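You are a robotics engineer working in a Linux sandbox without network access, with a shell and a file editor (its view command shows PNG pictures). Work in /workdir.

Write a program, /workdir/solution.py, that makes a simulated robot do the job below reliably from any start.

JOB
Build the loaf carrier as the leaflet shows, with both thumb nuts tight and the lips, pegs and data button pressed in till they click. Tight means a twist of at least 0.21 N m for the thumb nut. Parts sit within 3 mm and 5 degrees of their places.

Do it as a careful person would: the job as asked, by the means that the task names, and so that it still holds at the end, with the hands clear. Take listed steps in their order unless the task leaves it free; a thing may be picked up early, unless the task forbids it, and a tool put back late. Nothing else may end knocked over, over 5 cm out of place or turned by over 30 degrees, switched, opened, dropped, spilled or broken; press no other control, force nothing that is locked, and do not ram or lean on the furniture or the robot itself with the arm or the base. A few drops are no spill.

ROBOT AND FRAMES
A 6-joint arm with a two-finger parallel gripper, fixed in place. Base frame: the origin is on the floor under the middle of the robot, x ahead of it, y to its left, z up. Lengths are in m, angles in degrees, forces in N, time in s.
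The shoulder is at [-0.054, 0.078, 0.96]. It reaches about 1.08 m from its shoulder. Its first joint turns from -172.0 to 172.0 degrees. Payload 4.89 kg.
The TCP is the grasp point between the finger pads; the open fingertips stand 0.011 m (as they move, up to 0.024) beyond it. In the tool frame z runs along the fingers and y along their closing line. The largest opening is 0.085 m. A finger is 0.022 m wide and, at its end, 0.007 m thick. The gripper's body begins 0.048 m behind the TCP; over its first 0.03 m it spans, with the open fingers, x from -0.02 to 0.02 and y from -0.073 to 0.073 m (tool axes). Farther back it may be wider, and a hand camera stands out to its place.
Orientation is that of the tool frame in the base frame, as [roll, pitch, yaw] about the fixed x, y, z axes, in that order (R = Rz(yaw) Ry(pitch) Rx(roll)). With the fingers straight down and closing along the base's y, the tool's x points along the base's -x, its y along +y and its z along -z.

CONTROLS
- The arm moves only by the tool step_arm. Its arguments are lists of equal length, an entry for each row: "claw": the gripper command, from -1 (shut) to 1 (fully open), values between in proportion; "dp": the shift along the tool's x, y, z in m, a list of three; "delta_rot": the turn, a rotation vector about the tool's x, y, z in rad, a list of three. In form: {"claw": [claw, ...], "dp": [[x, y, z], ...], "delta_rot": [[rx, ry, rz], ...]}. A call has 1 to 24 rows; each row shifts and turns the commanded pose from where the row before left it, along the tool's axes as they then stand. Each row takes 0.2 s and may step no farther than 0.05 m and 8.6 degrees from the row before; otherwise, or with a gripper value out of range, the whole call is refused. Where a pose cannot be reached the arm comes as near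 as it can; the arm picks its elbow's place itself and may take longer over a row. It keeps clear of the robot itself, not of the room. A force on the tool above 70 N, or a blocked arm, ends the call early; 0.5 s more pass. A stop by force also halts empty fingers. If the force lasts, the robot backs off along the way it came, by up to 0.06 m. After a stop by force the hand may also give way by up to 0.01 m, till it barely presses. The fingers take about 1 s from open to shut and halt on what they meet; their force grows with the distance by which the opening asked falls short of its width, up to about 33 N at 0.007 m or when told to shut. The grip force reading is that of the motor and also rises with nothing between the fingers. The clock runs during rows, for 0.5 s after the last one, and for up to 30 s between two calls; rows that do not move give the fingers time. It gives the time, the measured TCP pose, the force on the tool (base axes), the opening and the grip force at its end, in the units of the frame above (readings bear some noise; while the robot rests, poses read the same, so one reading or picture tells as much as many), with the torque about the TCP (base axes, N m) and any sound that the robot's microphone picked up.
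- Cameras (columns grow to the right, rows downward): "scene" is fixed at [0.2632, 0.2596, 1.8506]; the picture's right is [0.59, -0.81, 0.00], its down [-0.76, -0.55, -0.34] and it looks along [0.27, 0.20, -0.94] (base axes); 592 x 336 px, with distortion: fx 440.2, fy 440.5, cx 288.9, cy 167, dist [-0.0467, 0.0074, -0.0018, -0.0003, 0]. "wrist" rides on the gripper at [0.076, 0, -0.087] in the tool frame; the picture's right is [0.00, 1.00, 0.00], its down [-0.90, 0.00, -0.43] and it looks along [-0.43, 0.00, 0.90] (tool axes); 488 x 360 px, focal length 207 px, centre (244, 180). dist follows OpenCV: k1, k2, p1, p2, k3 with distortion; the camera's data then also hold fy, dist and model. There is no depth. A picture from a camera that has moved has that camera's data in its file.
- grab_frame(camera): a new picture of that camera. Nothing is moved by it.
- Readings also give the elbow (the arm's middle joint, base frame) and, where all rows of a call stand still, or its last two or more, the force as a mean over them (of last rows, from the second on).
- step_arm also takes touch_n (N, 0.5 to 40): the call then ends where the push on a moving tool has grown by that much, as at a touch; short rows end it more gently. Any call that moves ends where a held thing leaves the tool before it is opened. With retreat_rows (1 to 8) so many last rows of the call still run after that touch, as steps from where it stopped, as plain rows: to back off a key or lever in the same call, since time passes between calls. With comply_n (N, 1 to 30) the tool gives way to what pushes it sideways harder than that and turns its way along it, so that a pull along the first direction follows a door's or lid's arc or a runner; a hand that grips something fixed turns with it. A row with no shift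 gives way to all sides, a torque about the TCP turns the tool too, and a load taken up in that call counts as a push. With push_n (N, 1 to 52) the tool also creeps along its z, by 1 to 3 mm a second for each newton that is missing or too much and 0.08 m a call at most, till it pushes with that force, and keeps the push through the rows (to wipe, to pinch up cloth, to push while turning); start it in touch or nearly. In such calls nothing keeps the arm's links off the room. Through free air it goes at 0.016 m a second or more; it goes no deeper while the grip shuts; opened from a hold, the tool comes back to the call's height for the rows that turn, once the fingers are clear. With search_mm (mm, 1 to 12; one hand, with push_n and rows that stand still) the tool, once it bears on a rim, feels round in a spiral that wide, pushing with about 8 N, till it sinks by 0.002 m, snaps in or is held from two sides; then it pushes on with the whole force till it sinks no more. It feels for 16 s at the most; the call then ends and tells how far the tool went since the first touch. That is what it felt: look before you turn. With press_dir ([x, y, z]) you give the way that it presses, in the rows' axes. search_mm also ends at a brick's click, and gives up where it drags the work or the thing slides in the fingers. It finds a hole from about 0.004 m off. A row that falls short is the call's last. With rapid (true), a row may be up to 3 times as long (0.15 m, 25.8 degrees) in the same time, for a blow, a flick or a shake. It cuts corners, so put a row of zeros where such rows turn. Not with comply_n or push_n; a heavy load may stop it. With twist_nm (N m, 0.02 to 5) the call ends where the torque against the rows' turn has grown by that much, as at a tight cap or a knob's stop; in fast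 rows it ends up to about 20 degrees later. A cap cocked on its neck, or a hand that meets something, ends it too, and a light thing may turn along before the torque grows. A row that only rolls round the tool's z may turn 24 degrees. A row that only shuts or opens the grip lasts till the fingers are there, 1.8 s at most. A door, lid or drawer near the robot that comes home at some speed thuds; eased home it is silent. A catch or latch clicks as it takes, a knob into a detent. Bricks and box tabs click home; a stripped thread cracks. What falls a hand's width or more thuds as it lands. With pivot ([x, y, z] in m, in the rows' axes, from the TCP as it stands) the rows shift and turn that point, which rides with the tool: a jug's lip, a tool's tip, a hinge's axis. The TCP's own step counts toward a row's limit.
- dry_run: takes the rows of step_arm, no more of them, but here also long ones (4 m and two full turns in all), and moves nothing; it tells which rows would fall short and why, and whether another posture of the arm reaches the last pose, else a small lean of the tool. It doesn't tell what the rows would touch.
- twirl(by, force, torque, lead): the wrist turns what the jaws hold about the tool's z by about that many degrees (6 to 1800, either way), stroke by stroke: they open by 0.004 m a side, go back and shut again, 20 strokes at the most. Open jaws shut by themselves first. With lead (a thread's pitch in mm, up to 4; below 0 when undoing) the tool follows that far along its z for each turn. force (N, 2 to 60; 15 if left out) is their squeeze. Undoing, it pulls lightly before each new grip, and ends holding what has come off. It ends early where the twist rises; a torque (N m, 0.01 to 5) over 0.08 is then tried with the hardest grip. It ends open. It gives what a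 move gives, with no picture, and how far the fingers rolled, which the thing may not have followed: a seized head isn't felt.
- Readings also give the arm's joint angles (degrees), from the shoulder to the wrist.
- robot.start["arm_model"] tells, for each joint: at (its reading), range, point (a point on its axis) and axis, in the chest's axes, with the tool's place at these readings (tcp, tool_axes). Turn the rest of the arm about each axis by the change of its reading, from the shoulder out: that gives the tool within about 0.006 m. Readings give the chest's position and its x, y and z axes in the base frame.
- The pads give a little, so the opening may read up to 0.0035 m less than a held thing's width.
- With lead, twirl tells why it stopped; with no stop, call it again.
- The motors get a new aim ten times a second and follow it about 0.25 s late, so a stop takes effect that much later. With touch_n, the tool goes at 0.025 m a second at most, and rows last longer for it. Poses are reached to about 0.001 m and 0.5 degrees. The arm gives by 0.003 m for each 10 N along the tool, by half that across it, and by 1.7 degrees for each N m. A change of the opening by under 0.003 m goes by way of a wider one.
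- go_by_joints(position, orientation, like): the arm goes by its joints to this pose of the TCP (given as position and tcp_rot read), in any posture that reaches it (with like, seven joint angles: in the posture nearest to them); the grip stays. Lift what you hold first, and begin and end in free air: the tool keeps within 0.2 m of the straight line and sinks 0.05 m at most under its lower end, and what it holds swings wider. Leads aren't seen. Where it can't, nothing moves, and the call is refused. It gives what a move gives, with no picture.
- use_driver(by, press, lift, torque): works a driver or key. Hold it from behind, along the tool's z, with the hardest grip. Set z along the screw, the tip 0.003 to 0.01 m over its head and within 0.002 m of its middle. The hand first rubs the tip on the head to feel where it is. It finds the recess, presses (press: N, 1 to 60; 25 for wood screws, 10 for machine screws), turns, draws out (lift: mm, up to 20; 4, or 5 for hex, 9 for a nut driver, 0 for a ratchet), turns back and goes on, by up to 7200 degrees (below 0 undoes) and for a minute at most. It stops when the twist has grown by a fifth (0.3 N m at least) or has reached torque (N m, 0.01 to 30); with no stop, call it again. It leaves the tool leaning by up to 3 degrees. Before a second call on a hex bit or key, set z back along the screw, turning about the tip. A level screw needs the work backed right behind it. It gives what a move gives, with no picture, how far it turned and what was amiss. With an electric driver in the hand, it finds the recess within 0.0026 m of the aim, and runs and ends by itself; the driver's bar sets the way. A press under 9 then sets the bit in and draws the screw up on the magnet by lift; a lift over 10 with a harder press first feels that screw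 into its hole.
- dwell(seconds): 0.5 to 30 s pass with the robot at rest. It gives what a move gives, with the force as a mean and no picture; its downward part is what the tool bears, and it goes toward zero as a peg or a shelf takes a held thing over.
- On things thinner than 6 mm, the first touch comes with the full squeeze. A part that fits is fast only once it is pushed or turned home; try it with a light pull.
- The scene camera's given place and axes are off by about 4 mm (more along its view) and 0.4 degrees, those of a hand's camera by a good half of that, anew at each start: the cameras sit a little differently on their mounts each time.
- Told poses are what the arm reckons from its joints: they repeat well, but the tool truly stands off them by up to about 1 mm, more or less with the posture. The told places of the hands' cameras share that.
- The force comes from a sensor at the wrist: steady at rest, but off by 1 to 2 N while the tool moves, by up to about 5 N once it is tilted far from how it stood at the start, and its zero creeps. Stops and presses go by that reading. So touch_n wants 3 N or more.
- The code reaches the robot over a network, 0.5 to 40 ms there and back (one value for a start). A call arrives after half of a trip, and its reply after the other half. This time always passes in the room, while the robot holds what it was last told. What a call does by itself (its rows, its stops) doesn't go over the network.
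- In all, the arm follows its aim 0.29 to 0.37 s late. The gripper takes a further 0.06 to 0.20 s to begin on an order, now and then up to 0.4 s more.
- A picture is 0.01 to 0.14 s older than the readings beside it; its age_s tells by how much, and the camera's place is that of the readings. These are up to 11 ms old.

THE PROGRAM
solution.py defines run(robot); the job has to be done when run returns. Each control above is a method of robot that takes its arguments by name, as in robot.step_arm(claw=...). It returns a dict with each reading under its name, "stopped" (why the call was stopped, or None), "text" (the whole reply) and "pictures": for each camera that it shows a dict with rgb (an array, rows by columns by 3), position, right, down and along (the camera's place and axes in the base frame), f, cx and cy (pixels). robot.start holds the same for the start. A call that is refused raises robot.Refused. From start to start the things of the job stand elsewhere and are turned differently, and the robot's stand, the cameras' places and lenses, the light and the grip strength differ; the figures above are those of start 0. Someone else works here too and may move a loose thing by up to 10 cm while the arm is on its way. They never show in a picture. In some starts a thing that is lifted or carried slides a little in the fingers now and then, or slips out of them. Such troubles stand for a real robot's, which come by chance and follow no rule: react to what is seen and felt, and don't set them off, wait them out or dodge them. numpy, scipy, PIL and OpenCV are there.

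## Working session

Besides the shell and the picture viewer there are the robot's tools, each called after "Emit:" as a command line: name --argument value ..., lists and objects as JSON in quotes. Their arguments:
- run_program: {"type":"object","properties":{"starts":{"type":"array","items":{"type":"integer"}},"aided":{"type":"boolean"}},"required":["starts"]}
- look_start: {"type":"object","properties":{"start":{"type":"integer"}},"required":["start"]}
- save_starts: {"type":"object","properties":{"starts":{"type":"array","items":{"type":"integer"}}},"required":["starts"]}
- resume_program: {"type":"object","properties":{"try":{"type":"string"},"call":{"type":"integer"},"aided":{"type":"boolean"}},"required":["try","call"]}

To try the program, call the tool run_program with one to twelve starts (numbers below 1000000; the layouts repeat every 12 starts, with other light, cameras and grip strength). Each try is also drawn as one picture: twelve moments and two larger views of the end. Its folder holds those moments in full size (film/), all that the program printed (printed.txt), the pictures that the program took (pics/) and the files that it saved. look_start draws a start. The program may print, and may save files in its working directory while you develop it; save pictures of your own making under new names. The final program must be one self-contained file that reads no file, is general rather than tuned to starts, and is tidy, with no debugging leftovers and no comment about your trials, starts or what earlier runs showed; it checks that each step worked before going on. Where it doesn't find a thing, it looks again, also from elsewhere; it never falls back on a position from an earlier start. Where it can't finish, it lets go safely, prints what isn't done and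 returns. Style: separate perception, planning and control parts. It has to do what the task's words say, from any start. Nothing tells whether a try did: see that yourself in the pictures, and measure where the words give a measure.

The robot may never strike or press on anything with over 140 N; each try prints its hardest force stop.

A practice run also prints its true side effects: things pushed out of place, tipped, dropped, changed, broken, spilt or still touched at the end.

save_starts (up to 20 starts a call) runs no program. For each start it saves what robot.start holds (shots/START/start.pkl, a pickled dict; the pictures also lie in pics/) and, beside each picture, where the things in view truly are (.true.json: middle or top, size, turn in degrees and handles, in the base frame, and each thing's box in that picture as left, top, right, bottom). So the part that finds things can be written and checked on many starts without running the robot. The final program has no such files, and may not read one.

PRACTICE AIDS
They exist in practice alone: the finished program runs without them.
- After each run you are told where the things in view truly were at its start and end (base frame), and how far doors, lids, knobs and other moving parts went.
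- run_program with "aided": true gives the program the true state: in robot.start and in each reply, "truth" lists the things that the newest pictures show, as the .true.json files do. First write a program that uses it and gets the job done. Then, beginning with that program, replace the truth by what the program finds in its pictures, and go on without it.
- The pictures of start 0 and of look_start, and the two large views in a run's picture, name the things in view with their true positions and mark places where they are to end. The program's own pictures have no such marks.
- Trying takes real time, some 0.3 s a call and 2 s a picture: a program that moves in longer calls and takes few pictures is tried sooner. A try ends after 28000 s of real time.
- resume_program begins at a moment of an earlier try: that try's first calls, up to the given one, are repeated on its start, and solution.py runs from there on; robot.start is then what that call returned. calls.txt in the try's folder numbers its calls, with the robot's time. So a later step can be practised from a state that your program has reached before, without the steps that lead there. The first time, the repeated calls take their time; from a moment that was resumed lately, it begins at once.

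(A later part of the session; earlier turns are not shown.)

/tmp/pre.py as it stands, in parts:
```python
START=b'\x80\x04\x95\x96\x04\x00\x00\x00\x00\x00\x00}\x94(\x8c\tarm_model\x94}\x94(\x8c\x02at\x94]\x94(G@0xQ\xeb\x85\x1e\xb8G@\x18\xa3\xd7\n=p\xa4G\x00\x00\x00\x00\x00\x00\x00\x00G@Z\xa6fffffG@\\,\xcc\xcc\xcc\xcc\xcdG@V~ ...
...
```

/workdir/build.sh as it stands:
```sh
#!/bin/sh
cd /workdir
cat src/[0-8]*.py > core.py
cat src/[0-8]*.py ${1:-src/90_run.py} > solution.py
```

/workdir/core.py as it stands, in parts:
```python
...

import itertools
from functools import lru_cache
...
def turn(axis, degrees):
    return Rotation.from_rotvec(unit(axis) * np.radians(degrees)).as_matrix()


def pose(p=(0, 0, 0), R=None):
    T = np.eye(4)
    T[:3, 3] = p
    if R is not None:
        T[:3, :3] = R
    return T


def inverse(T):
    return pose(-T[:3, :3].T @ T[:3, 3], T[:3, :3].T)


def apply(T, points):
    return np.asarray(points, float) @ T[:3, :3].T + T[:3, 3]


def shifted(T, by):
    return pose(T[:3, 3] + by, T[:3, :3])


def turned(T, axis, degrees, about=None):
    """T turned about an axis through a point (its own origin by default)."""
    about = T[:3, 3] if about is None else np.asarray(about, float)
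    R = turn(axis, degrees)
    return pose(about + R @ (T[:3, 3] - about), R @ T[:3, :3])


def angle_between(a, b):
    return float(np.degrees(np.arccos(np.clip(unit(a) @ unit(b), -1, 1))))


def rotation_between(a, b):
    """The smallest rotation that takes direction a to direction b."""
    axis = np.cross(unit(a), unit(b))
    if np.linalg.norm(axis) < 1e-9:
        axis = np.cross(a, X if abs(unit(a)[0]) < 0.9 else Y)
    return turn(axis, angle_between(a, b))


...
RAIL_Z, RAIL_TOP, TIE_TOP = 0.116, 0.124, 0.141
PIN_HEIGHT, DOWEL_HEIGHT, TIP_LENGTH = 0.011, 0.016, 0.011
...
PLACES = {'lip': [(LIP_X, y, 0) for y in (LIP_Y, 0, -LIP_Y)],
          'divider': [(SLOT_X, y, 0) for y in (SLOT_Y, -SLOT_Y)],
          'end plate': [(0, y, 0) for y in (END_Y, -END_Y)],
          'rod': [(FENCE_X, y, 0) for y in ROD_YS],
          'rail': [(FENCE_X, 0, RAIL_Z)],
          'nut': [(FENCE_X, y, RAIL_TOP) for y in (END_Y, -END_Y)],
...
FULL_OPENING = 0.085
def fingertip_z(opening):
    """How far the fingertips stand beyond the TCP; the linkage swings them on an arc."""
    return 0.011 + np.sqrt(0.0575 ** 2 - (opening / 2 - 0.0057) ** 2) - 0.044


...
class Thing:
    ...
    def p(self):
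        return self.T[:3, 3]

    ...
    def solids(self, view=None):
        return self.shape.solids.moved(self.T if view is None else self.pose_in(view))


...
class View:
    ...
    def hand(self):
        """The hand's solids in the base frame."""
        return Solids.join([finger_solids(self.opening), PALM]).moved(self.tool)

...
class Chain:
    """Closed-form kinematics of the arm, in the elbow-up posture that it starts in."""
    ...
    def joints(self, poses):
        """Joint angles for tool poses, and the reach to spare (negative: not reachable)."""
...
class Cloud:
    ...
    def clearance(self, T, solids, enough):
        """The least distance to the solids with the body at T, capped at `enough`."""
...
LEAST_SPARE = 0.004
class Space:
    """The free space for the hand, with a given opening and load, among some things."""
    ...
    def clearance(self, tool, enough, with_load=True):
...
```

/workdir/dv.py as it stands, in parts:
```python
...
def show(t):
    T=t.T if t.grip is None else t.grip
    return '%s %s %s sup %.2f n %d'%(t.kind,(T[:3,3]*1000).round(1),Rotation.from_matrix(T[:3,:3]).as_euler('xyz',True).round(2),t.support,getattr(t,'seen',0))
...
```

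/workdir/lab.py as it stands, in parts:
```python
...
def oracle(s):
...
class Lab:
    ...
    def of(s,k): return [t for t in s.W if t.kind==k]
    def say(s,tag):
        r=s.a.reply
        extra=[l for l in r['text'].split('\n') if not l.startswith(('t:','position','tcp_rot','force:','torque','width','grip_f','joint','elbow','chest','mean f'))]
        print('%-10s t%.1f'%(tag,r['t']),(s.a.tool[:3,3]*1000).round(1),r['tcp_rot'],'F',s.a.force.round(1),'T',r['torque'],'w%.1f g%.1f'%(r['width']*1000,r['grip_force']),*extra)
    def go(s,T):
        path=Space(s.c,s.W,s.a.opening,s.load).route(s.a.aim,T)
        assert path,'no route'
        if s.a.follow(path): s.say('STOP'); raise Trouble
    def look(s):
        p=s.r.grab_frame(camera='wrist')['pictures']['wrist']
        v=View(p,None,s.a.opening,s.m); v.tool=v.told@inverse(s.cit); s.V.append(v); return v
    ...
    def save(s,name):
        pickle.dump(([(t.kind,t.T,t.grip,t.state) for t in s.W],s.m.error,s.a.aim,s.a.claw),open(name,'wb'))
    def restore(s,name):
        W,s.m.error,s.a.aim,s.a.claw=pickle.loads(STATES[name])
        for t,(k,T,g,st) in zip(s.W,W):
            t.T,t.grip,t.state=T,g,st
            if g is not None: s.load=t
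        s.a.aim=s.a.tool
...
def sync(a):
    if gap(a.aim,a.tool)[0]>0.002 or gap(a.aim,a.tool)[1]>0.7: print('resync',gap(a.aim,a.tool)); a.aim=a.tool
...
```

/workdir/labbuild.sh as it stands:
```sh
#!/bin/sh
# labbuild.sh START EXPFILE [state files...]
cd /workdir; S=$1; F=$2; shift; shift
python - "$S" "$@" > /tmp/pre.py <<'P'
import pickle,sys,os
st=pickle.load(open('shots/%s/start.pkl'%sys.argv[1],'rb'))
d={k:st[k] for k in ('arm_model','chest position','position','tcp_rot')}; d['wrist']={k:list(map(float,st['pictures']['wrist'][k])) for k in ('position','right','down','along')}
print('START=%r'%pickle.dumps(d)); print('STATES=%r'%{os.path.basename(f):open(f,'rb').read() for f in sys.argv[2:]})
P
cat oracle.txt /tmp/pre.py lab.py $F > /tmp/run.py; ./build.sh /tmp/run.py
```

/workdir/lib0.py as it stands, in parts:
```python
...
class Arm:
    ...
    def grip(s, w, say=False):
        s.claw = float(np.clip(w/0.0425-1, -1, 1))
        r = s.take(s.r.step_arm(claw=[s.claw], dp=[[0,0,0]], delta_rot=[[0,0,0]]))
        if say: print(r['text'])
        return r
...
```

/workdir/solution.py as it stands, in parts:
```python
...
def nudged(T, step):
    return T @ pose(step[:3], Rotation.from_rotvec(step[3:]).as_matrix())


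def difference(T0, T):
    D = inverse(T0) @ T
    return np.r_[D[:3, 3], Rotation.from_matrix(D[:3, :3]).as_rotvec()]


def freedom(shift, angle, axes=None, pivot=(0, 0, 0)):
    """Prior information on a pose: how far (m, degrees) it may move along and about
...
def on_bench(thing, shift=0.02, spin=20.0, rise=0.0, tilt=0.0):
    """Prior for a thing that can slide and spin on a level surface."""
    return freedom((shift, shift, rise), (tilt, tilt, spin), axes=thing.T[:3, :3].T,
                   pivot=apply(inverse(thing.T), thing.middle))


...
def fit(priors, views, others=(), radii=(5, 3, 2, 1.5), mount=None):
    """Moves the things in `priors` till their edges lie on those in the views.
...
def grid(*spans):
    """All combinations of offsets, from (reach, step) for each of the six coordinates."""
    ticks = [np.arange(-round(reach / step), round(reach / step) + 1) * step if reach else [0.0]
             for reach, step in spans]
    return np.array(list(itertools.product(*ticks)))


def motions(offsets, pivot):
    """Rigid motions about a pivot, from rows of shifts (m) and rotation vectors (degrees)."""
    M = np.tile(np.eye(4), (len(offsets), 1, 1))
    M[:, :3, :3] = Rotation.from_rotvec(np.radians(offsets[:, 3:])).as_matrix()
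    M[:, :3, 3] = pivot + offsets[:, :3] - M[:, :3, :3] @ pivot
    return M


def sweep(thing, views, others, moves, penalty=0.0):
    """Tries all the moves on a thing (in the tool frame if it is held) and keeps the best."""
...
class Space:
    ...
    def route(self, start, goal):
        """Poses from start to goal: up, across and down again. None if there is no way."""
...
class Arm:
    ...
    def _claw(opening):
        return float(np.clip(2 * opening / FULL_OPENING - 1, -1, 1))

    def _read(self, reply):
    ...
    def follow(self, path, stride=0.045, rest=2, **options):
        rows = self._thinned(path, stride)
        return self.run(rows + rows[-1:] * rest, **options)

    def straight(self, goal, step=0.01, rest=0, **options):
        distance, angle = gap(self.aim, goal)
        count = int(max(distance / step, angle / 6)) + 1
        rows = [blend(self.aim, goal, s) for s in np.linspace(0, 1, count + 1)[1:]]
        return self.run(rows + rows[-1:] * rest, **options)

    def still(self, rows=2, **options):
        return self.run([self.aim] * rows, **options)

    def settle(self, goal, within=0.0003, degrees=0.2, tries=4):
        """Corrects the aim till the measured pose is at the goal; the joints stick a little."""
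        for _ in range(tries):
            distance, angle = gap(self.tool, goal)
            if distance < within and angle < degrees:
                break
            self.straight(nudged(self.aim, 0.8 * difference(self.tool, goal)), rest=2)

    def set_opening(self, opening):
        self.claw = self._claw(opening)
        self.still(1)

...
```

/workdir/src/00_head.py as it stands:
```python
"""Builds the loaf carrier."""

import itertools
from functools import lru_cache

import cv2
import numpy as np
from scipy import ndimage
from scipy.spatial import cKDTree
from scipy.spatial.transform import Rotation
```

View /workdir/v/a.png

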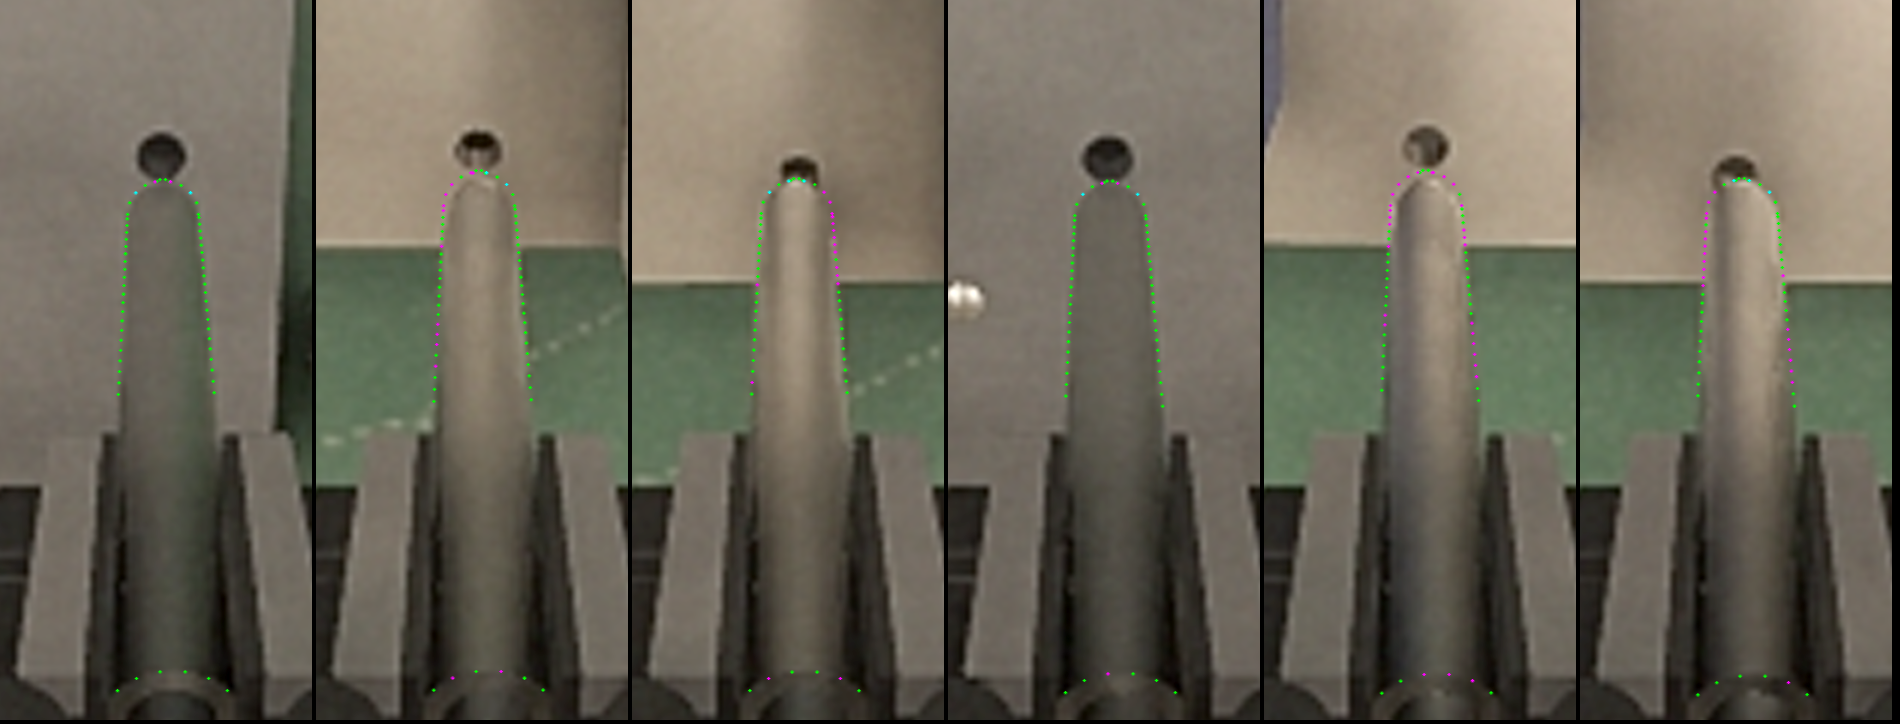

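```bash
cd /workdir && cat > src/60_grasps.py <<'E'
# ======================================================================
# Planning, part 2: how to hold a part and where to put it
# ======================================================================

ROUND = ('rod', 'nut', 'peg', 'button')
ENTRY = {'lip': PIN_HEIGHT, 'divider': 0.011, 'end plate': TIE_TOP, 'rod': TIP_LENGTH,
         'rail': TIE_TOP - RAIL_Z, 'nut': TIE_TOP - RAIL_TOP, 'peg': 0.007, 'button': 0.007}
BACK_OFF = 0.045        # the straight way along the fingers to and from a part
PULL_OUT = 0.018        # the straight lift that frees a part from its rack
HOVER = 0.02            # height of the last look over the entry

Hold = namedtuple('Hold', 'cost tool width lean')
Pick = namedtuple('Pick', 'cost tool width opening')


def _holds(anchors, closings, width, bites, lean_cost):
    """Tool poses in a part's frame. The pads close on an anchor and reach past it by a bite."""
    leans = [0] + [k * a for a in (7, 15, 25, 35, 45, 55, 70, 90, 120, 135, 150) for k in (1, -1)]
    holds = []
    for (anchor, cost), y, lean, bite in itertools.product(anchors, closings, leans + [180], bites):
        z = turn(y, lean) @ -Z
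        tcp = np.array(anchor) - z * (fingertip_z(width) - bite)
        cost += lean_cost * abs(lean) + 300 * (bites[0] - bite)
        holds.append(Hold(cost, pose(tcp, np.stack([np.cross(y, z), y, z], 1)), width, abs(lean)))
    return holds


HOLDS = {kind: sorted(holds, key=lambda h: h.cost) for kind, holds in {
    'lip': _holds([((0, y, 0.009), 100 * abs(y)) for y in (0, -0.015, 0.015, -0.03, 0.03)],
                  [X], 0.014, (0.006, 0.003, 0.0), 0.05),
    'divider': _holds([((0, 0, 0.056), 0), ((-0.024, 0, 0.05), 1), ((0.024, 0, 0.05), 1)],
                      [Y], 0.01, (0.012, 0.006), 0.02),
    'end plate': _holds([((0.009, 0, 0.096), 0), ((-0.004, 0, 0.098), 0.4), ((0.045, 0, 0.098), 1.5),
                         ((-0.046, 0, 0.056), 3), ((-0.053, 0, 0.063), 5)],
                        [Y, -Y], 0.016, (0.016, 0.011, 0.006), 0.015),
    'rod': _holds([((0, 0, 0.098), 0), ((0, 0, 0.07), 2)], [Y], 0.012, (0.014, 0.005, 0.0), 0.05),
    'rail': _holds([((0, y, 0.004), 100 * abs(y)) for y in (0, -0.02, 0.02)],
                   [X], 0.04, (0.008, 0.004, 0.002), 0.1),
    'nut': _holds([((0, 0, 0.012), 0)], [Y], 0.032, (0.006, 0.003, 0.0), 0.05),
    'peg': _holds([((0, 0, 0.0205), 0)], [Y], 0.02, (0.0175, 0.008, 0.004, 0.001), 0.05),
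    'button': _holds([((0, 0, 0.009), 0)], [Y], 0.024, (0.006, 0.003, 0.0), 0.05),
}.items()}


def symmetries(kind):
    """The motions, in a part's frame, that leave it as it is."""
    spins = range(0, 360, 15) if kind in ROUND else (0,) if kind == 'end plate' else (0, 180)
    return [pose(R=turn(Z, a)) for a in spins]


def tilt(T):
    return angle_between(T[:3, 2], Z)


def backed(tool, by=BACK_OFF):
    return shifted(tool, -by * tool[:3, 2])


def aligned(grip, hold):
    """A part's pose in the tool frame once the closing pads have squared and centred it."""
    seat = inverse(hold.tool) if isinstance(hold, Hold) else hold
    anchor = apply(inverse(seat), (0, 0, 0.015))
    R = rotation_between(grip[:3, :3] @ seat[1, :3], Y) @ grip[:3, :3]
    return pose(apply(grip, anchor) * (1, 0, 1) - R @ anchor, R)


class Planner:
    """Chooses grasps and places among the things as they are believed to stand."""

    def __init__(self, chain, things):
        self.chain, self.things = chain, things

    def space(self, opening, load=None, without=()):
        return Space(self.chain, [t for t in self.things if t not in without], opening, load)

    def _strain(self, tools):
        """A cost for poses near the end of the arm's reach; infinite beyond it."""
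        spare = self.chain.spare(np.array(tools)).reshape(np.shape(tools)[:-2]).min(axis=-1)
        return np.where(spare > LEAST_SPARE, 150 * np.maximum(0.02 - spare, 0), np.inf)

    @staticmethod
    def _tightness(space, tool, way):
        """A cost for little room round the hand at a pose and on its way; infinite for none."""
        if space.clearance(tool, 0.001, False) < 0.001:
            return np.inf
        least = 0.008
        for T in [shifted(tool, 0.005 * Z)] + way:
            least = space.clearance(T, least, False)
            if least < 0.0012:
                return np.inf
        return 5 * (1 - least / 0.008) ** 2

    def pick(self, thing, hold, bound=np.inf, skews=(0,)):
        """The best way to come at a thing for a given hold, or None."""
        options = [(turned(thing.T @ S @ hold.tool, Z, skew,
                           apply(thing.T @ S @ hold.tool, (0, 0, 0.015))), skew)
                   for S in symmetries(thing.kind) for skew in skews]
        options = [(T, skew) for T, skew in options if T[2, 2] < -0.3]
        if not options:
            return None
        costs = self._strain([[T, backed(T), shifted(T, PULL_OUT * Z)] for T, _ in options])
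        costs += [0.25 * abs(skew) + 0.3 * (1 + T[2, 2]) + 3 * abs(T[2, 1]) + self._awkwardness(T)
                  for T, skew in options]
        best, own = None, thing.solids()
        spaces = [(margin, self.space(hold.width + 2 * margin, without=[thing]))
                  for margin in (0.016, 0.011, 0.008, 0.005, 0.003)
                  if hold.width + 2 * margin < FULL_OPENING]
        shut = self.space(hold.width, without=[thing])
        for i in np.argsort(costs):
            tool, skew = options[i]
            if costs[i] >= bound:
                break
            if shut.clearance(tool, 0.001) < 0.001:
                continue
            way = [backed(tool, by) for by in (0.015, 0.03, BACK_OFF)]
            for margin, space in spaces:
                if margin > 0.008 and not skew:
                    continue
                room = min(space.hand.clearance(T, own, 0.008) for T in (tool, way[0]))
                cost = costs[i] + 3 * (1 - room / 0.008) ** 2 if room > 0.002 else np.inf
                if cost < bound:
                    cost += self._tightness(space, tool, way)
                if cost < bound and shut.clearance(shifted(tool, PULL_OUT * Z), 0.001) >= 0.001:
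                    bound, best = cost, Pick(cost, tool, hold.width, hold.width + 2 * margin)
        return best

    def _awkwardness(self, tool):
        """A small cost that keeps the last joint near the middle of its range."""
        return 0.1 * abs(self.chain.joints(tool)[0][0, 5])

    def place(self, thing, grip, width, goals, entry, bound=np.inf):
        """The best of some goal poses for a thing held with a grip: (cost, goal), or None."""
        options = [goal @ S for goal in goals for S in symmetries(thing.kind)]
        options = [(G, G @ inverse(grip)) for G in options]
        options = [(G, T) for G, T in options if T[2, 2] < -0.3]
        if not options:
            return None
        costs = self._strain([[T, backed(T), shifted(T, (entry + HOVER) * Z)] for _, T in options])
        costs += [self._awkwardness(T) for _, T in options]
        space, best = self.space(width + 2 * RELEASE, without=[thing]), None
        shut = self.space(width, without=[thing])
        for i in np.argsort(costs):
            goal, tool = options[i]
            if costs[i] >= bound:
                break
            if shut.clearance(tool, 0.001) < 0.001:
                continue
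            way = [backed(tool, by) for by in (0.02, BACK_OFF)]
            way += [shifted(tool, h * Z) for h in np.arange(entry + HOVER, 0.01, -0.03)]
            cost = costs[i] + self._tightness(space, tool, way)
            if cost < bound:
                bound, best = cost, (cost, goal)
        return best

    def transfer(self, thing, goals, entry, max_lean=180, skews=(0,)):
        """The best pick from which a thing can go to one of the goals: (pick, hold), or None."""
        best, bound = None, np.inf
        for hold in HOLDS[thing.kind]:
            if hold.cost >= bound - 0.3:
                break
            if hold.lean <= max_lean:
                pick = self.pick(thing, hold, bound - hold.cost, skews)
                place = pick and self.place(thing, inverse(hold.tool), hold.width, goals, entry,
                                            bound - hold.cost - pick.cost)
                if place:
                    best, bound = (pick, hold), hold.cost + pick.cost + place[0]
        return best


RELEASE = 0.004         # how far each finger opens to let go


E
sed -i 's/^import itertools$/import itertools\nfrom collections import namedtuple/' src/00_head.py
./build.sh /dev/null
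cat > t5.py <<'E'
from core import *
exec(open('oracle.txt').read()); exec(open('lab.py').read())
import time,sys
for s in map(int,sys.argv[1:]):
    W=oracle(s); c=Chain(pickle.load(open(f'shots/{s}/start.pkl','rb'))); P=Planner(c,W); F=W[0]
    for kind in PLACES:
        ts=sorted([t for t in W if t.kind==kind],key=lambda t:np.linalg.norm(t.p[:2]))
        for t,pl in zip(ts,PLACES[kind]):
            t0=time.time(); G=F.T@pose(pl)
            r=P.transfer(t,[G],ENTRY[kind],0 if kind=='nut' else 60); how='direct'
            if not r:
                how='skew'; r=P.transfer(t,[pose((0.55,0.3,0.95))],0,skews=(0,5,-5,10,-10,20,-20,30,-30))
            if not r: print(s,kind,t.p.round(3),'NONE %.1fs'%(time.time()-t0))
            elif how!='direct' or r[0].cost+r[1].cost>2.5: print(s,kind,t.p.round(3),how,'pick %.1f hold %.1f lean %d open %.0f spare %.0f'%(r[0].cost,r[1].cost,r[1].lean,1000*(r[0].opening-r[0].width),1000*c.spare(r[0].tool)[0]),apply(r[1].tool,(0,0,0.02)).round(3),'%.1fs'%(time.time()-t0))
            t.T=G
E
time python t5.py 7 9 0 1 2 3 4 5 6 8 10 11
```

```text
7 nut [0.655 0.133 0.74 ] skew pick 0.2 hold 0.4 lean 7 open 16 spare 326 [0.   0.   0.01] 0.5s
7 button [0.769 0.343 0.747] NONE 11.8s
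9 lip [0.356 0.229 0.74 ] direct pick 1.7 hold 1.5 lean 0 open 6 spare 573 [0.    0.015 0.007] 0.2s
9 lip [0.655 0.358 0.74 ] direct pick 1.4 hold 3.6 lean 25 open 10 spare 103 [ 0.    -0.016  0.01 ] 0.3s
9 nut [ 0.625 -0.123  0.74 ] direct pick 3.8 hold 0.0 lean 0 open 16 spare 352 [0.   0.   0.01] 0.1s
0 end plate [0.66  0.81  0.744] direct pick 2.5 hold 1.2 lean 55 open 16 spare 5 [0.005 0.    0.091] 0.2s
0 nut [0.423 0.411 0.74 ] skew pick 0.0 hold 0.0 lean 0 open 16 spare 382 [0.   0.   0.01] 0.1s
0 button [0.769 0.257 0.747] direct pick 1.9 hold 1.2 lean 7 open 10 spare 150 [-0.    0.    0.01] 0.8s
1 lip [0.85  0.217 0.74 ] direct pick 1.6 hold 1.6 lean 15 open 10 spare 77 [ 0.   -0.    0.01] 0.2s
1 lip [0.883 0.589 0.74 ] NONE 1.4s
1 end plate [0.76  0.76  0.744] direct pick 1.0 hold 3.8 lean 55 open 16 spare 14 [-0.037  0.     0.049] 0.2s
1 nut [ 0.703 -0.107  0.74 ] skew pick 0.0 hold 0.0 lean 0 open 16 spare 276 [0.   0.   0.01] 0.1s
2 lip [0.67  0.183 0.74 ] direct pick 1.7 hold 5.0 lean 35 open 10 spare 404 [0.    0.018 0.013] 0.6s
2 lip [0.612 0.652 0.74 ] direct pick 2.5 hold 6.0 lean 25 open 6 spare 160 [0.    0.032 0.013] 0.8s
2 lip [0.497 0.901 0.74 ] skew pick 9.2 hold 2.1 lean 25 open 32 spare 11 [0.    0.001 0.01 ] 1.4s
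2 end plate [0.66  0.81  0.744] direct pick 2.5 hold 1.2 lean 55 open 16 spare 5 [0.005 0.    0.091] 0.2s
2 nut [0.401 0.271 0.74 ] skew pick 0.0 hold 0.0 lean 0 open 16 spare 498 [0.   0.   0.01] 0.1s
3 nut [0.447 0.049 0.74 ] skew pick 0.0 hold 0.0 lean 0 open 16 spare 546 [0.   0.   0.01] 0.1s
3 nut [0.543 0.041 0.74 ] NONE 5.6s
4 lip [0.628 0.617 0.74 ] direct pick 1.8 hold 2.1 lean 7 open 6 spare 68 [ 0.    -0.001  0.013] 0.3s
4 end plate [0.76  0.76  0.744] direct pick 1.0 hold 3.8 lean 55 open 16 spare 14 [-0.037  0.     0.049] 0.2s
4 nut [0.515 0.205 0.74 ] skew pick 0.0 hold 0.0 lean 0 open 16 spare 433 [0.   0.   0.01] 0.1s
5 end plate [0.66  0.81  0.744] direct pick 2.5 hold 1.2 lean 55 open 16 spare 5 [0.005 0.    0.091] 0.2s
5 nut [ 0.501 -0.071  0.74 ] skew pick 0.0 hold 0.0 lean 0 open 16 spare 487 [0.   0.   0.01] 0.1s
5 nut [0.509 0.073 0.74 ] NONE 6.6s
6 lip [0.836 0.648 0.74 ] skew pick 4.3 hold 7.0 lean 45 open 32 spare 48 [0.    0.033 0.012] 1.5s
6 end plate [0.76  0.81  0.744] skew pick 6.1 hold 3.8 lean 55 open 32 spare 14 [-0.037  0.     0.049] 1.4s
6 nut [0.519 0.143 0.74 ] skew pick 0.1 hold 0.0 lean 0 open 16 spare 452 [0.   0.   0.01] 0.1s
6 nut [ 0.551 -0.019  0.74 ] direct pick 1.9 hold 1.8 lean 0 open 16 spare 440 [0.    0.    0.016] 0.1s
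8 end plate [0.66  0.86  0.744] skew pick 7.4 hold 1.2 lean 55 open 32 spare 5 [0.005 0.    0.091] 1.4s
8 nut [0.449 0.009 0.74 ] skew pick 0.1 hold 0.0 lean 0 open 16 spare 547 [0.   0.   0.01] 0.2s
10 lip [0.365 0.139 0.74 ] direct pick 0.2 hold 3.0 lean 0 open 16 spare 599 [ 0.    -0.03   0.007] 0.2s
10 lip [0.358 0.613 0.74 ] direct pick 3.3 hold 0.0 lean 0 open 6 spare 247 [0.    0.    0.007] 0.4s
11 end plate [0.61  0.81  0.744] direct pick 0.2 hold 2.6 lean 45 open 16 spare 26 [0.001 0.    0.093] 0.3s
real	0m43.620s
user	0m43.080s
sys	0m0.467s
```

```bash
cd /workdir && cat > e4.py <<'E'
def track(s,t):
    o=grid((0.004,0.0008),(0.004,0.0008),(0,1),(0,1),(0,1),(0 if t.kind in ROUND else 2,0.5))
    sc=sweep(t,s.V[-1:],s.W,motions(o,t.middle),((o/(0.003,0.003,1,1,1,2))**2).sum(1)*0.3)
    fit({t:on_bench(t,0.002,0.01 if t.kind in ROUND else 1,0.0003,0.05)},s.V[-1:],s.W,radii=(1.5,1.2)); print('track %.2f'%sc,show(t))
def inhand(s,t,views):
    o=grid((0.003,0.0005),(0,1),(0.001,0.0005),(0,1),(0 if t.kind in('nut','button') else 3,0.4),(0,1))
    sc=sweep(t,views,[],motions(o,np.array((0,0,0.015))),((o/(0.002,1,0.001,1,1.5,1))**2).sum(1)*0.3)
    fit({t:freedom((0.001,0.0003,0.0005),(0.3,1,0.3),axes=t.grip[:3,:3].T,pivot=apply(inverse(t.grip),(0,0,0.015)))},views,radii=(1.5,1.2)); print('hand %.2f'%sc,show(t))
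def fetch(s,t,place):
    a=s.a; P=Planner(s.c,s.W); G=lambda:s.floor.T@pose(place); sync(a)
    pick,hold=P.transfer(t,[G()],ENTRY[t.kind],0 if t.kind=='nut' else 40)
    path=P.space(max(pick.opening,a.opening)).route(a.aim,backed(pick.tool)); a.claw=a._claw(pick.opening); a.follow(path)
    T0=t.T; s.look(); track(s,t); tool=t.T@inverse(T0)@pick.tool
    a.straight(nudged(a.aim,difference(a.tool,tool)),0.012,touch_n=8); s.say('at'); print('err',(tool[:3,3]-a.tool[:3,3]).round(4)); a.shut(); s.say('shut')
    t.grip=aligned(inverse(a.tool)@t.T,hold); s.load=t; print('was',show(t))
    a.straight(shifted(a.aim,PULL_OUT*Z),0.006,rest=2); v1=s.look(); inhand(s,t,[v1])
    S=inverse(G())@P.place(t,t.grip,hold.width,[G()],ENTRY[t.kind])[1]
    s.go(shifted(G()@S@inverse(t.grip),(ENTRY[t.kind]+HOVER)*Z)); v2=s.look(); inhand(s,t,[v1,v2])
    ref=s.of('rail')[0] if t.kind in('nut','peg','button') else s.floor
    track(s,ref)
    goal=G()@S if ref is s.floor else pose(apply(ref.T,(0,place[1],0.008)),(G()@S)[:3,:3])
    seat=goal@inverse(t.grip)
    T=shifted(seat,(ENTRY[t.kind]+0.004)*Z); a.straight(T,rest=1); a.settle(T,0.0006,0.3,1); s.say('over'); print('err',(T[:3,3]-a.tool[:3,3]).round(4)); s.look()
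    return goal,seat
def probe(s,seat,n=7,to=-0.004):
    a=s.a; a.straight(shifted(a.aim,(seat[2,3]+to-a.aim[2,3])*Z),0.002,touch_n=n); left=a.tool[2,3]-seat[2,3]; s.say('probe %.1f'%(left*1000)); return left
def letgo(s,goal):
    a=s.a;t=s.load; a.set_opening(a.opening+2*RELEASE); s.say('opened'); a.aim=a.tool; t.grip=None;t.T=goal;s.load=None
    a.straight(backed(a.aim),0.015,rest=2); s.look(); track(s,t)
def run(robot):
    s=Lab(robot,7); a=s.a; s.restore('ends.pkl'); s.of('leaflet')[0].T=pose((0.84,0.36,0.74))
    for i,(t,place) in enumerate(zip(s.of('rod'),PLACES['rod'])):
        t.T=pose(t.p); goal,seat=fetch(s,t,place)
        if i==1:
            a.straight(shifted(a.aim,(0.003,0,0))); probe(s,seat); a.still(3,push_n=10,search_mm=5); s.say('search %.1f'%((a.tool[2,3]-seat[2,3])*1000))
        if i==2: a.straight(shifted(a.aim,(0,0.0015,0)))
        if i==3: a.straight(shifted(a.aim,(0.002,0,0)))
        for d in [(0,0),(-2,0),(2,0),(0,-2),(0,2),(-4,0)]:
            if d!=(0,0):
                a.straight(shifted(a.aim,0.003*Z)); a.straight(pose(c+np.r_[d,0]*0.001+0.003*Z,a.aim[:3,:3]))
            left=probe(s,seat)
            if d==(0,0): c=a.tool[:3,3].copy()
            if left<0.003: break
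        letgo(s,goal)
    s.save('rods.pkl')
    t=s.of('rail')[0]; goal,seat=fetch(s,t,PLACES['rail'][0])
    for n in (7,12,12,20):
        if probe(s,seat,n)<0.002: break
    letgo(s,goal); s.save('rail.pkl')
    t=s.of('button')[0]; goal,seat=fetch(s,t,PLACES['button'][0])
    for n in (5,10,20,30):
        probe(s,seat,n)
        if 'heard' in a.text: break
    letgo(s,goal)
    t=s.of('peg')[0]; goal,seat=fetch(s,t,PLACES['peg'][0])
    for n in (5,10,20,30):
        probe(s,seat,n)
        if 'heard' in a.text: break
    letgo(s,goal); s.save('pegs.pkl')
    t=s.of('nut')[0]; goal,seat=fetch(s,t,PLACES['nut'][1]); probe(s,seat,4); s.save('nut.pkl'); s.look()
    for by in (90,360,1800,1800,1800):
        a._read(robot.twirl(by=by,lead=1.25,torque=0.3)); a.aim=a.tool; s.say('twirl %.1f'%((a.tool[2,3]-seat[2,3])*1000)); s.look()
        if a.tool[2,3]-seat[2,3]<0.001: break
E
./labbuild.sh 7 e4.py runs/008_start7/ends.pkl; cat > t6.py <<'E'
exec(open('solution.py').read())
W=oracle(7); st=pickle.load(open('runs/008_start7/ends.pkl','rb'))[0]
for t,(k,T,g,s_) in zip(W,st): t.T=T
W[-1].T=pose((0.84,0.36,0.74)); P=Planner(Chain(pickle.loads(START)),W); of=lambda k:[t for t in W if t.kind==k]
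for t,pl in list(zip(of('rod'),PLACES['rod']))+[(of('rail')[0],PLACES['rail'][0]),(of('button')[0],PLACES['button'][0]),(of('peg')[0],PLACES['peg'][0]),(of('nut')[0],PLACES['nut'][1])]:
    G=W[0].T@pose(pl); r=P.transfer(t,[G],ENTRY[t.kind],0 if t.kind=='nut' else 40); print(t.kind,r and (r[0].cost,r[1].lean,aligned(inverse(r[0].tool)@t.T,r[1])[:3].round(3).tolist())); t.T=G
E
python t6.py
```

```text
rod (np.float64(0.008151463773361315), 0, [[-1.0, 0.0, -0.0, 0.0], [0.0, 1.0, 0.0, -0.0], [0.0, -0.0, -1.0, 0.108]])
rod (np.float64(0.00606811810768969), 0, [[-1.0, 0.0, 0.0, -0.0], [0.0, 1.0, -0.0, 0.0], [0.0, 0.0, -1.0, 0.108]])
rod (np.float64(0.0040730869067799125), 0, [[-1.0, 0.0, -0.0, -0.0], [0.0, 1.0, 0.0, -0.0], [-0.0, -0.0, -1.0, 0.108]])
rod (np.float64(0.005215083185751504), 0, [[-1.0, -0.0, -0.0, -0.0], [0.0, 1.0, -0.0, 0.0], [-0.0, 0.0, -1.0, 0.108]])
rod (np.float64(0.00478949534960242), 0, [[-1.0, -0.0, 0.0, 0.0], [0.0, 1.0, -0.0, 0.0], [0.0, 0.0, -1.0, 0.108]])
rod (np.float64(0.0018180302403781165), 0, [[-1.0, 0.0, 0.0, 0.0], [-0.0, 1.0, 0.0, -0.0], [0.0, -0.0, -1.0, 0.108]])
rail (np.float64(0.13394023803111327), 0, [[0.0, 1.0, 0.0, -0.0], [1.0, -0.0, 0.0, -0.0], [0.0, -0.0, -1.0, 0.019]])
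button (np.float64(0.26145084917757677), 0, [[-1.0, -0.0, -0.0, 0.0], [0.0, 1.0, -0.0, 0.0], [0.0, 0.0, -1.0, 0.027]])
peg (np.float64(0.00028003408333448143), 0, [[-1.0, -0.0, 0.0, -0.0], [-0.0, 1.0, 0.0, -0.0], [0.0, -0.0, -1.0, 0.027]])
nut (np.float64(0.5122219413594771), 0, [[-1.0, 0.0, -0.0, -0.0], [0.0, 1.0, 0.0, -0.0], [-0.0, -0.0, -1.0, 0.03]])
```

Emit:
resume_program --try "008_start7" --call 330

```text
start 7: the program crashed; ended at 684 s after 107 calls; force stops 0; side effects: wc rail is still touched; picture: runs/010_start7/film.png
truly, at the start (base frame, m): carrier floor middle [0.65, 0.375, 0.819], turned -90.0 degrees; end plate middle [0.66, 0.76, 0.802], turned -90.0 degrees; divider middle [0.49, 0.76, 0.787], turned -90.0 degrees; end plate middle [0.66, 0.68, 0.802], turned -90.0 degrees; divider middle [0.49, 0.68, 0.787], turned -90.0 degrees; fence rod middle [0.615, 0.088, 0.814], turned -90.0 degrees; fence rod middle [0.615, 0.03, 0.814], turned -90.0 degrees; fence rod middle [0.615, -0.028, 0.814], turned -90.0 degrees; fence rod middle [0.675, 0.088, 0.814], turned -90.0 degrees; fence rod middle [0.675, 0.03, 0.814], turned -90.0 degrees; fence rod middle [0.675, -0.028, 0.814], turned -90.0 degrees; top rail middle [0.455, 0.375, 0.756], turned -90.0 degrees; lip strip middle [0.532, 0.447, 0.748], turned 74.0 degrees; lip strip middle [0.406, 0.475, 0.748], turned 85.0 degrees; lip strip middle [0.529, -0.128, 0.748], turned 176.0 degrees; thumb nut middle [0.716, 0.06, 0.749], turned 133.0 degrees
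truly, at the end (base frame, m): carrier floor middle [0.649, 0.375, 0.819], turned -90.0 degrees; end plate middle [0.648, 0.18, 0.815], turned -90.0 degrees; divider middle [0.645, 0.311, 0.788], turned -90.0 degrees; end plate middle [0.65, 0.571, 0.815], turned -91.0 degrees; divider middle [0.646, 0.439, 0.788], turned -90.0 degrees; fence rod middle [0.696, 0.535, 0.815], turned -30.0 degrees; fence rod middle [0.695, 0.471, 0.815], turned -46.0 degrees; fence rod middle [0.695, 0.407, 0.815], turned -45.0 degrees; fence rod middle [0.696, 0.343, 0.815], turned -75.0 degrees; fence rod middle [0.695, 0.279, 0.815], turned -60.0 degrees; fence rod middle [0.694, 0.215, 0.815], turned -1.0 degrees; top rail middle [0.454, 0.375, 0.774], turned -90.0 degrees; lip strip middle [0.592, 0.375, 0.765], turned 90.0 degrees; lip strip middle [0.593, 0.503, 0.765], turned 90.0 degrees; lip strip middle [0.592, 0.247, 0.765], turned -90.0 degrees; thumb nut middle [0.716, 0.06, 0.749], turned 133.0 degrees
2.9
opened     t647.4 [693.2 278.  864.6] [179.9, 0.6, -165.2] F [ 0.1 -0.5  0.3] T [0.07, 0.01, 0.0] w19.6 g0.1
track 0.55 rod [694.1 278.8 755.9] [ 0.01  0.11 14.76] sup 0.87 n 116
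resync (0.00294495933258386, 0.0)
track 0.70 rod [673.7 -28.  755.6] [ 0.   -0.01 -0.  ] sup 0.97 n 109
at         t655.5 [673.7 -28.4 864.7] [180.0, -0.1, 165.0] F [ 0.5 -0.8 -0.1] T [0.09, 0.09, 0.0] w27.6 g0.0
err [-0.0001  0.0004 -0.0006]
shut       t657.0 [673.5 -27.5 864.6] [180.0, -0.1, 165.0] F [ 0.7 -0.9  0. ] T [0.06, 0.09, -0.01] w12.0 g32.9
was rod [ -0.5  -0.  109. ] [-180.      0.11 -180.  ] sup 0.97 n 109
hand 0.71 rod [  0.3  -0.1 109.6] [ 179.91   -0.13 -180.  ] sup 0.92 n 80
hand 0.67 rod [ -0.2  -0.1 110.9] [179.86  -0.51 180.  ] sup 0.86 n 159
track 0.72 floor [648.9 375.4 756. ] [-0.02  0.12 -0.92] sup 0.65 n 51
over       t667.1 [692.3 213.1 881.6] [179.5, 0.5, -105.9] F [ 0.1 -0.2 -0.3] T [0.02, 0.04, 0.01] w12.0 g32.6
err [0.0001 0.0004 0.0003]
probe -1.2 t670.1 [693.  212.8 865.7] [-179.9, 0.5, -105.9] F [ 0.5 -0.3  0.3] T [0.0, -0.05, 0.0] w12.0 g32.9 stopped in row 10: the force on the tool changed by as much as was asked; the commanded pose now lies on the row's line, as far along as the tool got
opened     t671.2 [692.1 212.6 865.6] [179.6, 0.2, -105.9] F [ 0.4 -0.3 -0.3] T [-0.01, 0.04, 0.0] w19.6 g0.0
track 0.75 rod [693.1 214.8 756. ] [ 0.1   0.05 74.08] sup 0.89 n 70
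track 0.94 rail [453.8 374.5 751.4] [-0.02  0.53 -0.02] sup 0.93 n 184
at         t679.8 [454.3 373.9 769.8] [179.5, 0.1, -89.9] F [ 0.7 -0.3  0.2] T [0.02, 0.13, 0.0] w56.4 g0.1
err [-0.0003  0.0006  0.0003]
shut       t681.9 [454.3 374.  769.9] [179.5, 0.1, -90.0] F [ 0.7 -0.4  0.4] T [-0.14, 0.18, -0.1] w40.0 g32.5
was rail [-3.7 -0.  13. ] [60.45  0.   90.  ] sup 0.93 n 184
hand 0.13 rail [-5.8  0.1 12. ] [60.15 -0.05 89.99] sup 0.21 n 210
Traceback (most recent call last):
  File "solution.py", line 1389, in run
    t=s.of('rail')[0]; goal,seat=fetch(s,t,PLACES['rail'][0])
                                 ~~~~~^^^^^^^^^^^^^^^^^^^^^^^
  File "solution.py", line 1360, in fetch
    S=inverse(G())@P.place(t,t.grip,hold.width,[G()],ENTRY[t.kind])[1]
                   ~~~~~~~~~~~~~~~~~~~~~~~~~~~~~~~~~~~~~~~~~~~~~~~~^^^
TypeError: 'NoneType' object is not subscriptable
```

```bash
cd /workdir; cut -c1-330 runs/010_start7/printed.txt | grep -v -e '^shut' -e '^was' -e '^opened' -e '^resync' -e '^at ' | sed 's/ g3[0-9.]*//; s/(the readings.*//' | head -135
```

```text
track 0.61 rod [613.4  87.9 755.6] [ 0. -0. -0.] sup 0.87 n 116
err [0.0001 0.0008 0.0001]
hand 0.69 rod [  0.7   0.4 108.9] [-179.82   -0.43 -180.  ] sup 0.96 n 79
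hand 0.67 rod [  0.1   0.5 109.6] [-179.78   -0.53  180.  ] sup 0.90 n 157
track 0.90 floor [648.5 374.7 755.9] [-0.    0.11 -0.25] sup 0.97 n 75
over       t518.1 [694.7 533.1 880.3] [179.8, 0.5, -120.2] F [ 0.2 -0.2 -0.4] T [0.05, 0.08, -0.01] w12.0
err [0.0003 0.0005 0.0001]
probe -0.8 t520.8 [694.8 533.3 864.6] [179.9, 0.4, -120.2] F [-0.1 -1.4  5.6] T [-0.03, 0.13, 0.0] w12.0
track 0.67 rod [694.5 535.1 755.8] [ 0.1   0.05 59.75] sup 0.89 n 116
track 0.64 rod [613.5  29.9 756. ] [-0.01 -0.    0.  ] sup 0.88 n 108
err [0.0004 0.0006 0.0002]
hand 0.71 rod [  0.1   0.3 109.6] [-179.91   -0.2   180.  ] sup 0.95 n 79
hand 0.69 rod [ -0.5   0.2 109.9] [-179.91   -0.02  180.  ] sup 0.84 n 157
track 0.88 floor [648.6 374.9 755.9] [-0.    0.11 -0.24] sup 0.98 n 119
over       t543.5 [694.9 470.4 880.6] [-179.8, -0.1, -150.4] F [ 0.6 -0.6 -0.2] T [0.06, 0.1, -0.01] w12.0
err [-0.0002 -0.      0.0001]
probe 10.8 t546.3 [697.8 470.3 876.5] [-179.8, 0.0, -150.4] F [ 0.2 -0.8  0.7] T [0.13, 0.01, -0.02] w12.0 stopped in row 7: the force on the tool changed by as much as was asked; the commanded pose now lies on the row's line, as far along as the tool got
search -0.9 t563.6 [692.8 471.9 864.8] [-178.6, -1.1, -150.4] F [ 0.3 -0.9  7.1] T [0.09, 0.01, 0.0] w12.0 the tool went since the first touch: [-0.0052, 0.0014, -0.0114] stopped in row 3: it sank and bears again, or is held from two sides; the commanded pose is now the measured one
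probe -1.0 t564.7 [692.9 471.9 864.7] [-178.7, -1.1, -150.4] F [-0.5 -1.7  6.2] T [0.11, 0.1, 0.01] w12.0
track 0.65 rod [694.4 469.9 755.8] [ 0.07  0.09 29.76] sup 0.83 n 114
track 0.68 rod [613.4 -27.8 755.7] [ 0.   -0.01 -0.  ] sup 0.94 n 109
err [-0.0001 -0.0003  0.0001]
hand 0.75 rod [  0.4   0.  109.6] [179.99  -0.42 180.  ] sup 0.96 n 79
hand 0.72 rod [  0.1  -0.  109.9] [179.94  -0.45 180.  ] sup 0.88 n 157
track 0.86 floor [648.7 374.9 755.9] [-0.01  0.11 -0.28] sup 0.97 n 145
over       t587.4 [694.  406.5 880. ] [-179.9, 0.4, -150.2] F [ 0.1 -0.4 -0.5] T [0.05, 0.06, 0.0] w12.0
err [ 0.0005 -0.0002  0.0007]
probe 10.5 t590.1 [694.3 408.5 876.2] [-179.9, 0.4, -150.2] F [ 0.4 -0.2  0.4] T [0.07, 0.02, -0.01] w12.0 stopped in row 6: the force on the tool changed by as much as was asked; the commanded pose now lies on the row's line, as far along as the tool got
probe -0.7 t594.4 [693.  406.7 865. ] [-179.8, 0.5, -150.2] F [ 1.  -2.6  5.5] T [-0.22, -0.09, 0.01] w12.0
track 0.68 rod [694.  406.9 755.7] [ 0.04  0.1  29.72] sup 0.85 n 116
track 0.62 rod [673.8  87.7 755.3] [ 0.   -0.01  0.  ] sup 0.93 n 116
err [ 0.0007 -0.0005  0.0001]
hand 0.70 rod [ -0.8  -0.2 109.6] [179.84  -0.2  180.  ] sup 0.91 n 78
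hand 0.64 rod [ -0.6  -0.2 109.8] [179.84  -0.36 180.  ] sup 0.85 n 159
track 0.87 floor [648.4 374.9 755.9] [-0.01  0.11 -0.24] sup 1.00 n 136
over       t615.4 [693.  342.1 880.2] [179.7, 0.5, -165.1] F [ 0.3 -0.4 -0.5] T [0.07, 0.07, 0.01] w12.0
err [0.0003 0.0002 0.0004]
probe 10.1 t618.0 [695.2 343.  875.7] [179.7, 0.5, -165.1] F [ 0.3 -0.8  0.8] T [0.12, 0.05, -0.01] w12.0 stopped in row 6: the force on the tool changed by as much as was asked; the commanded pose now lies on the row's line, as far along as the tool got
probe -0.8 t622.9 [692.9 342.  864.8] [179.8, 0.4, -165.1] F [ 0.1 -0.9  0.3] T [0.07, 0.06, 0.01] w12.0 stopped in row 9: the force on the tool changed by as much as was asked; the commanded pose now lies on the row's line, as far along as the tool got
track 0.54 rod [694.4 343.  755.7] [ 0.02  0.11 14.76] sup 0.80 n 114
track 0.59 rod [673.7  30.  755.4] [ 0.   -0.01  0.  ] sup 0.93 n 109
err [ 0.0002 -0.0002 -0.0008]
hand 0.62 rod [  0.6  -0.1 108.6] [ 179.91   -0.29 -180.  ] sup 0.93 n 78
hand 0.63 rod [  0.1  -0.1 109.7] [179.87  -0.63 180.  ] sup 0.89 n 157
track 0.78 floor [648.3 374.8 756. ] [-0.02  0.12 -0.24] sup 0.89 n 130
over       t643.2 [693.9 278.  880.1] [179.9, 0.7, -165.3] F [ 0.5 -0.4 -0.4] T [0.07, 0.11, 0.01] w12.0
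err [-0.0008  0.0003  0.0006]
probe -1.1 t645.9 [693.3 278.1 864.6] [179.8, 0.5, -165.2] F [-0.8 -0.6  5.6] T [0.05, 0.18, 0.01] w12.0
track 0.55 rod [694.1 278.8 755.9] [ 0.01  0.11 14.76] sup 0.87 n 116
track 0.70 rod [673.7 -28.  755.6] [ 0.   -0.01 -0.  ] sup 0.97 n 109
err [-0.0001  0.0004 -0.0006]
hand 0.71 rod [  0.3  -0.1 109.6] [ 179.91   -0.13 -180.  ] sup 0.92 n 80
hand 0.67 rod [ -0.2  -0.1 110.9] [179.86  -0.51 180.  ] sup 0.86 n 159
track 0.72 floor [648.9 375.4 756. ] [-0.02  0.12 -0.92] sup 0.65 n 51
over       t667.1 [692.3 213.1 881.6] [179.5, 0.5, -105.9] F [ 0.1 -0.2 -0.3] T [0.02, 0.04, 0.01] w12.0
err [0.0001 0.0004 0.0003]
probe -1.2 t670.1 [693.  212.8 865.7] [-179.9, 0.5, -105.9] F [ 0.5 -0.3  0.3] T [0.0, -0.05, 0.0] w12.0 stopped in row 10: the force on the tool changed by as much as was asked; the commanded pose now lies on the row's line, as far along as the tool got
track 0.75 rod [693.1 214.8 756. ] [ 0.1   0.05 74.08] sup 0.89 n 70
track 0.94 rail [453.8 374.5 751.4] [-0.02  0.53 -0.02] sup 0.93 n 184
err [-0.0003  0.0006  0.0003]
hand 0.13 rail [-5.8  0.1 12. ] [60.15 -0.05 89.99] sup 0.21 n 210
Traceback (most recent call last):
  File "solution.py", line 1389, in run
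    t=s.of('rail')[0]; goal,seat=fetch(s,t,PLACES['rail'][0])
                                 ~~~~~^^^^^^^^^^^^^^^^^^^^^^^
  File "solution.py", line 1360, in fetch
    S=inverse(G())@P.place(t,t.grip,hold.width,[G()],ENTRY[t.kind])[1]
                   ~~~~~~~~~~~~~~~~~~~~~~~~~~~~~~~~~~~~~~~~~~~~~~~~^^^
TypeError: 'NoneType' object is not subscriptable
```

```bash
cd /workdir && python - <<'E'
s=open('src/60_grasps.py').read()
s=s.replace("Pick = namedtuple('Pick', 'cost tool width opening')","Pick = namedtuple('Pick', 'cost tool opening spin')")
s=s.replace("    seat = inverse(hold.tool) if isinstance(hold, Hold) else hold\n    anchor = apply(inverse(seat), (0, 0, 0.015))\n    R = rotation_between(grip[:3, :3] @ seat[1, :3], Y) @ grip[:3, :3]","    anchor = apply(hold.tool, (0, 0, 0.015))\n    R = rotation_between(grip[:3, :3] @ hold.tool[:3, 1], Y) @ grip[:3, :3]")
s=s.replace("(0, 0, 0.015))), skew)\n","(0, 0, 0.015))), skew, S)\n")
s=s.replace("[(T, skew) for T, skew in options if T[2, 2] < -0.3]","[o for o in options if o[0][2, 2] < -0.3]")
s=s.replace("shifted(T, PULL_OUT * Z)] for T, _ in options])","shifted(T, PULL_OUT * Z)] for T, *_ in options])")
s=s.replace("for T, skew in options]","for T, skew, _ in options]").replace("tool, skew = options[i]","tool, skew, spin = options[i]")
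s=s.replace("Pick(cost, tool, hold.width, hold.width + 2 * margin)","Pick(cost, tool, hold.width + 2 * margin, spin)")
open('src/60_grasps.py','w').write(s)
s=open('e4.py').read()
s=s.replace("T0=t.T; s.look()","t.T=t.T@pick.spin; T0=t.T; s.look()")
s=s.replace("enumerate(zip(s.of('rod'),PLACES['rod']))","[]")
open('e4.py','w').write(s)
E
./labbuild.sh 7 e4.py runs/008_start7/ends.pkl
```

```text
(no output)
```

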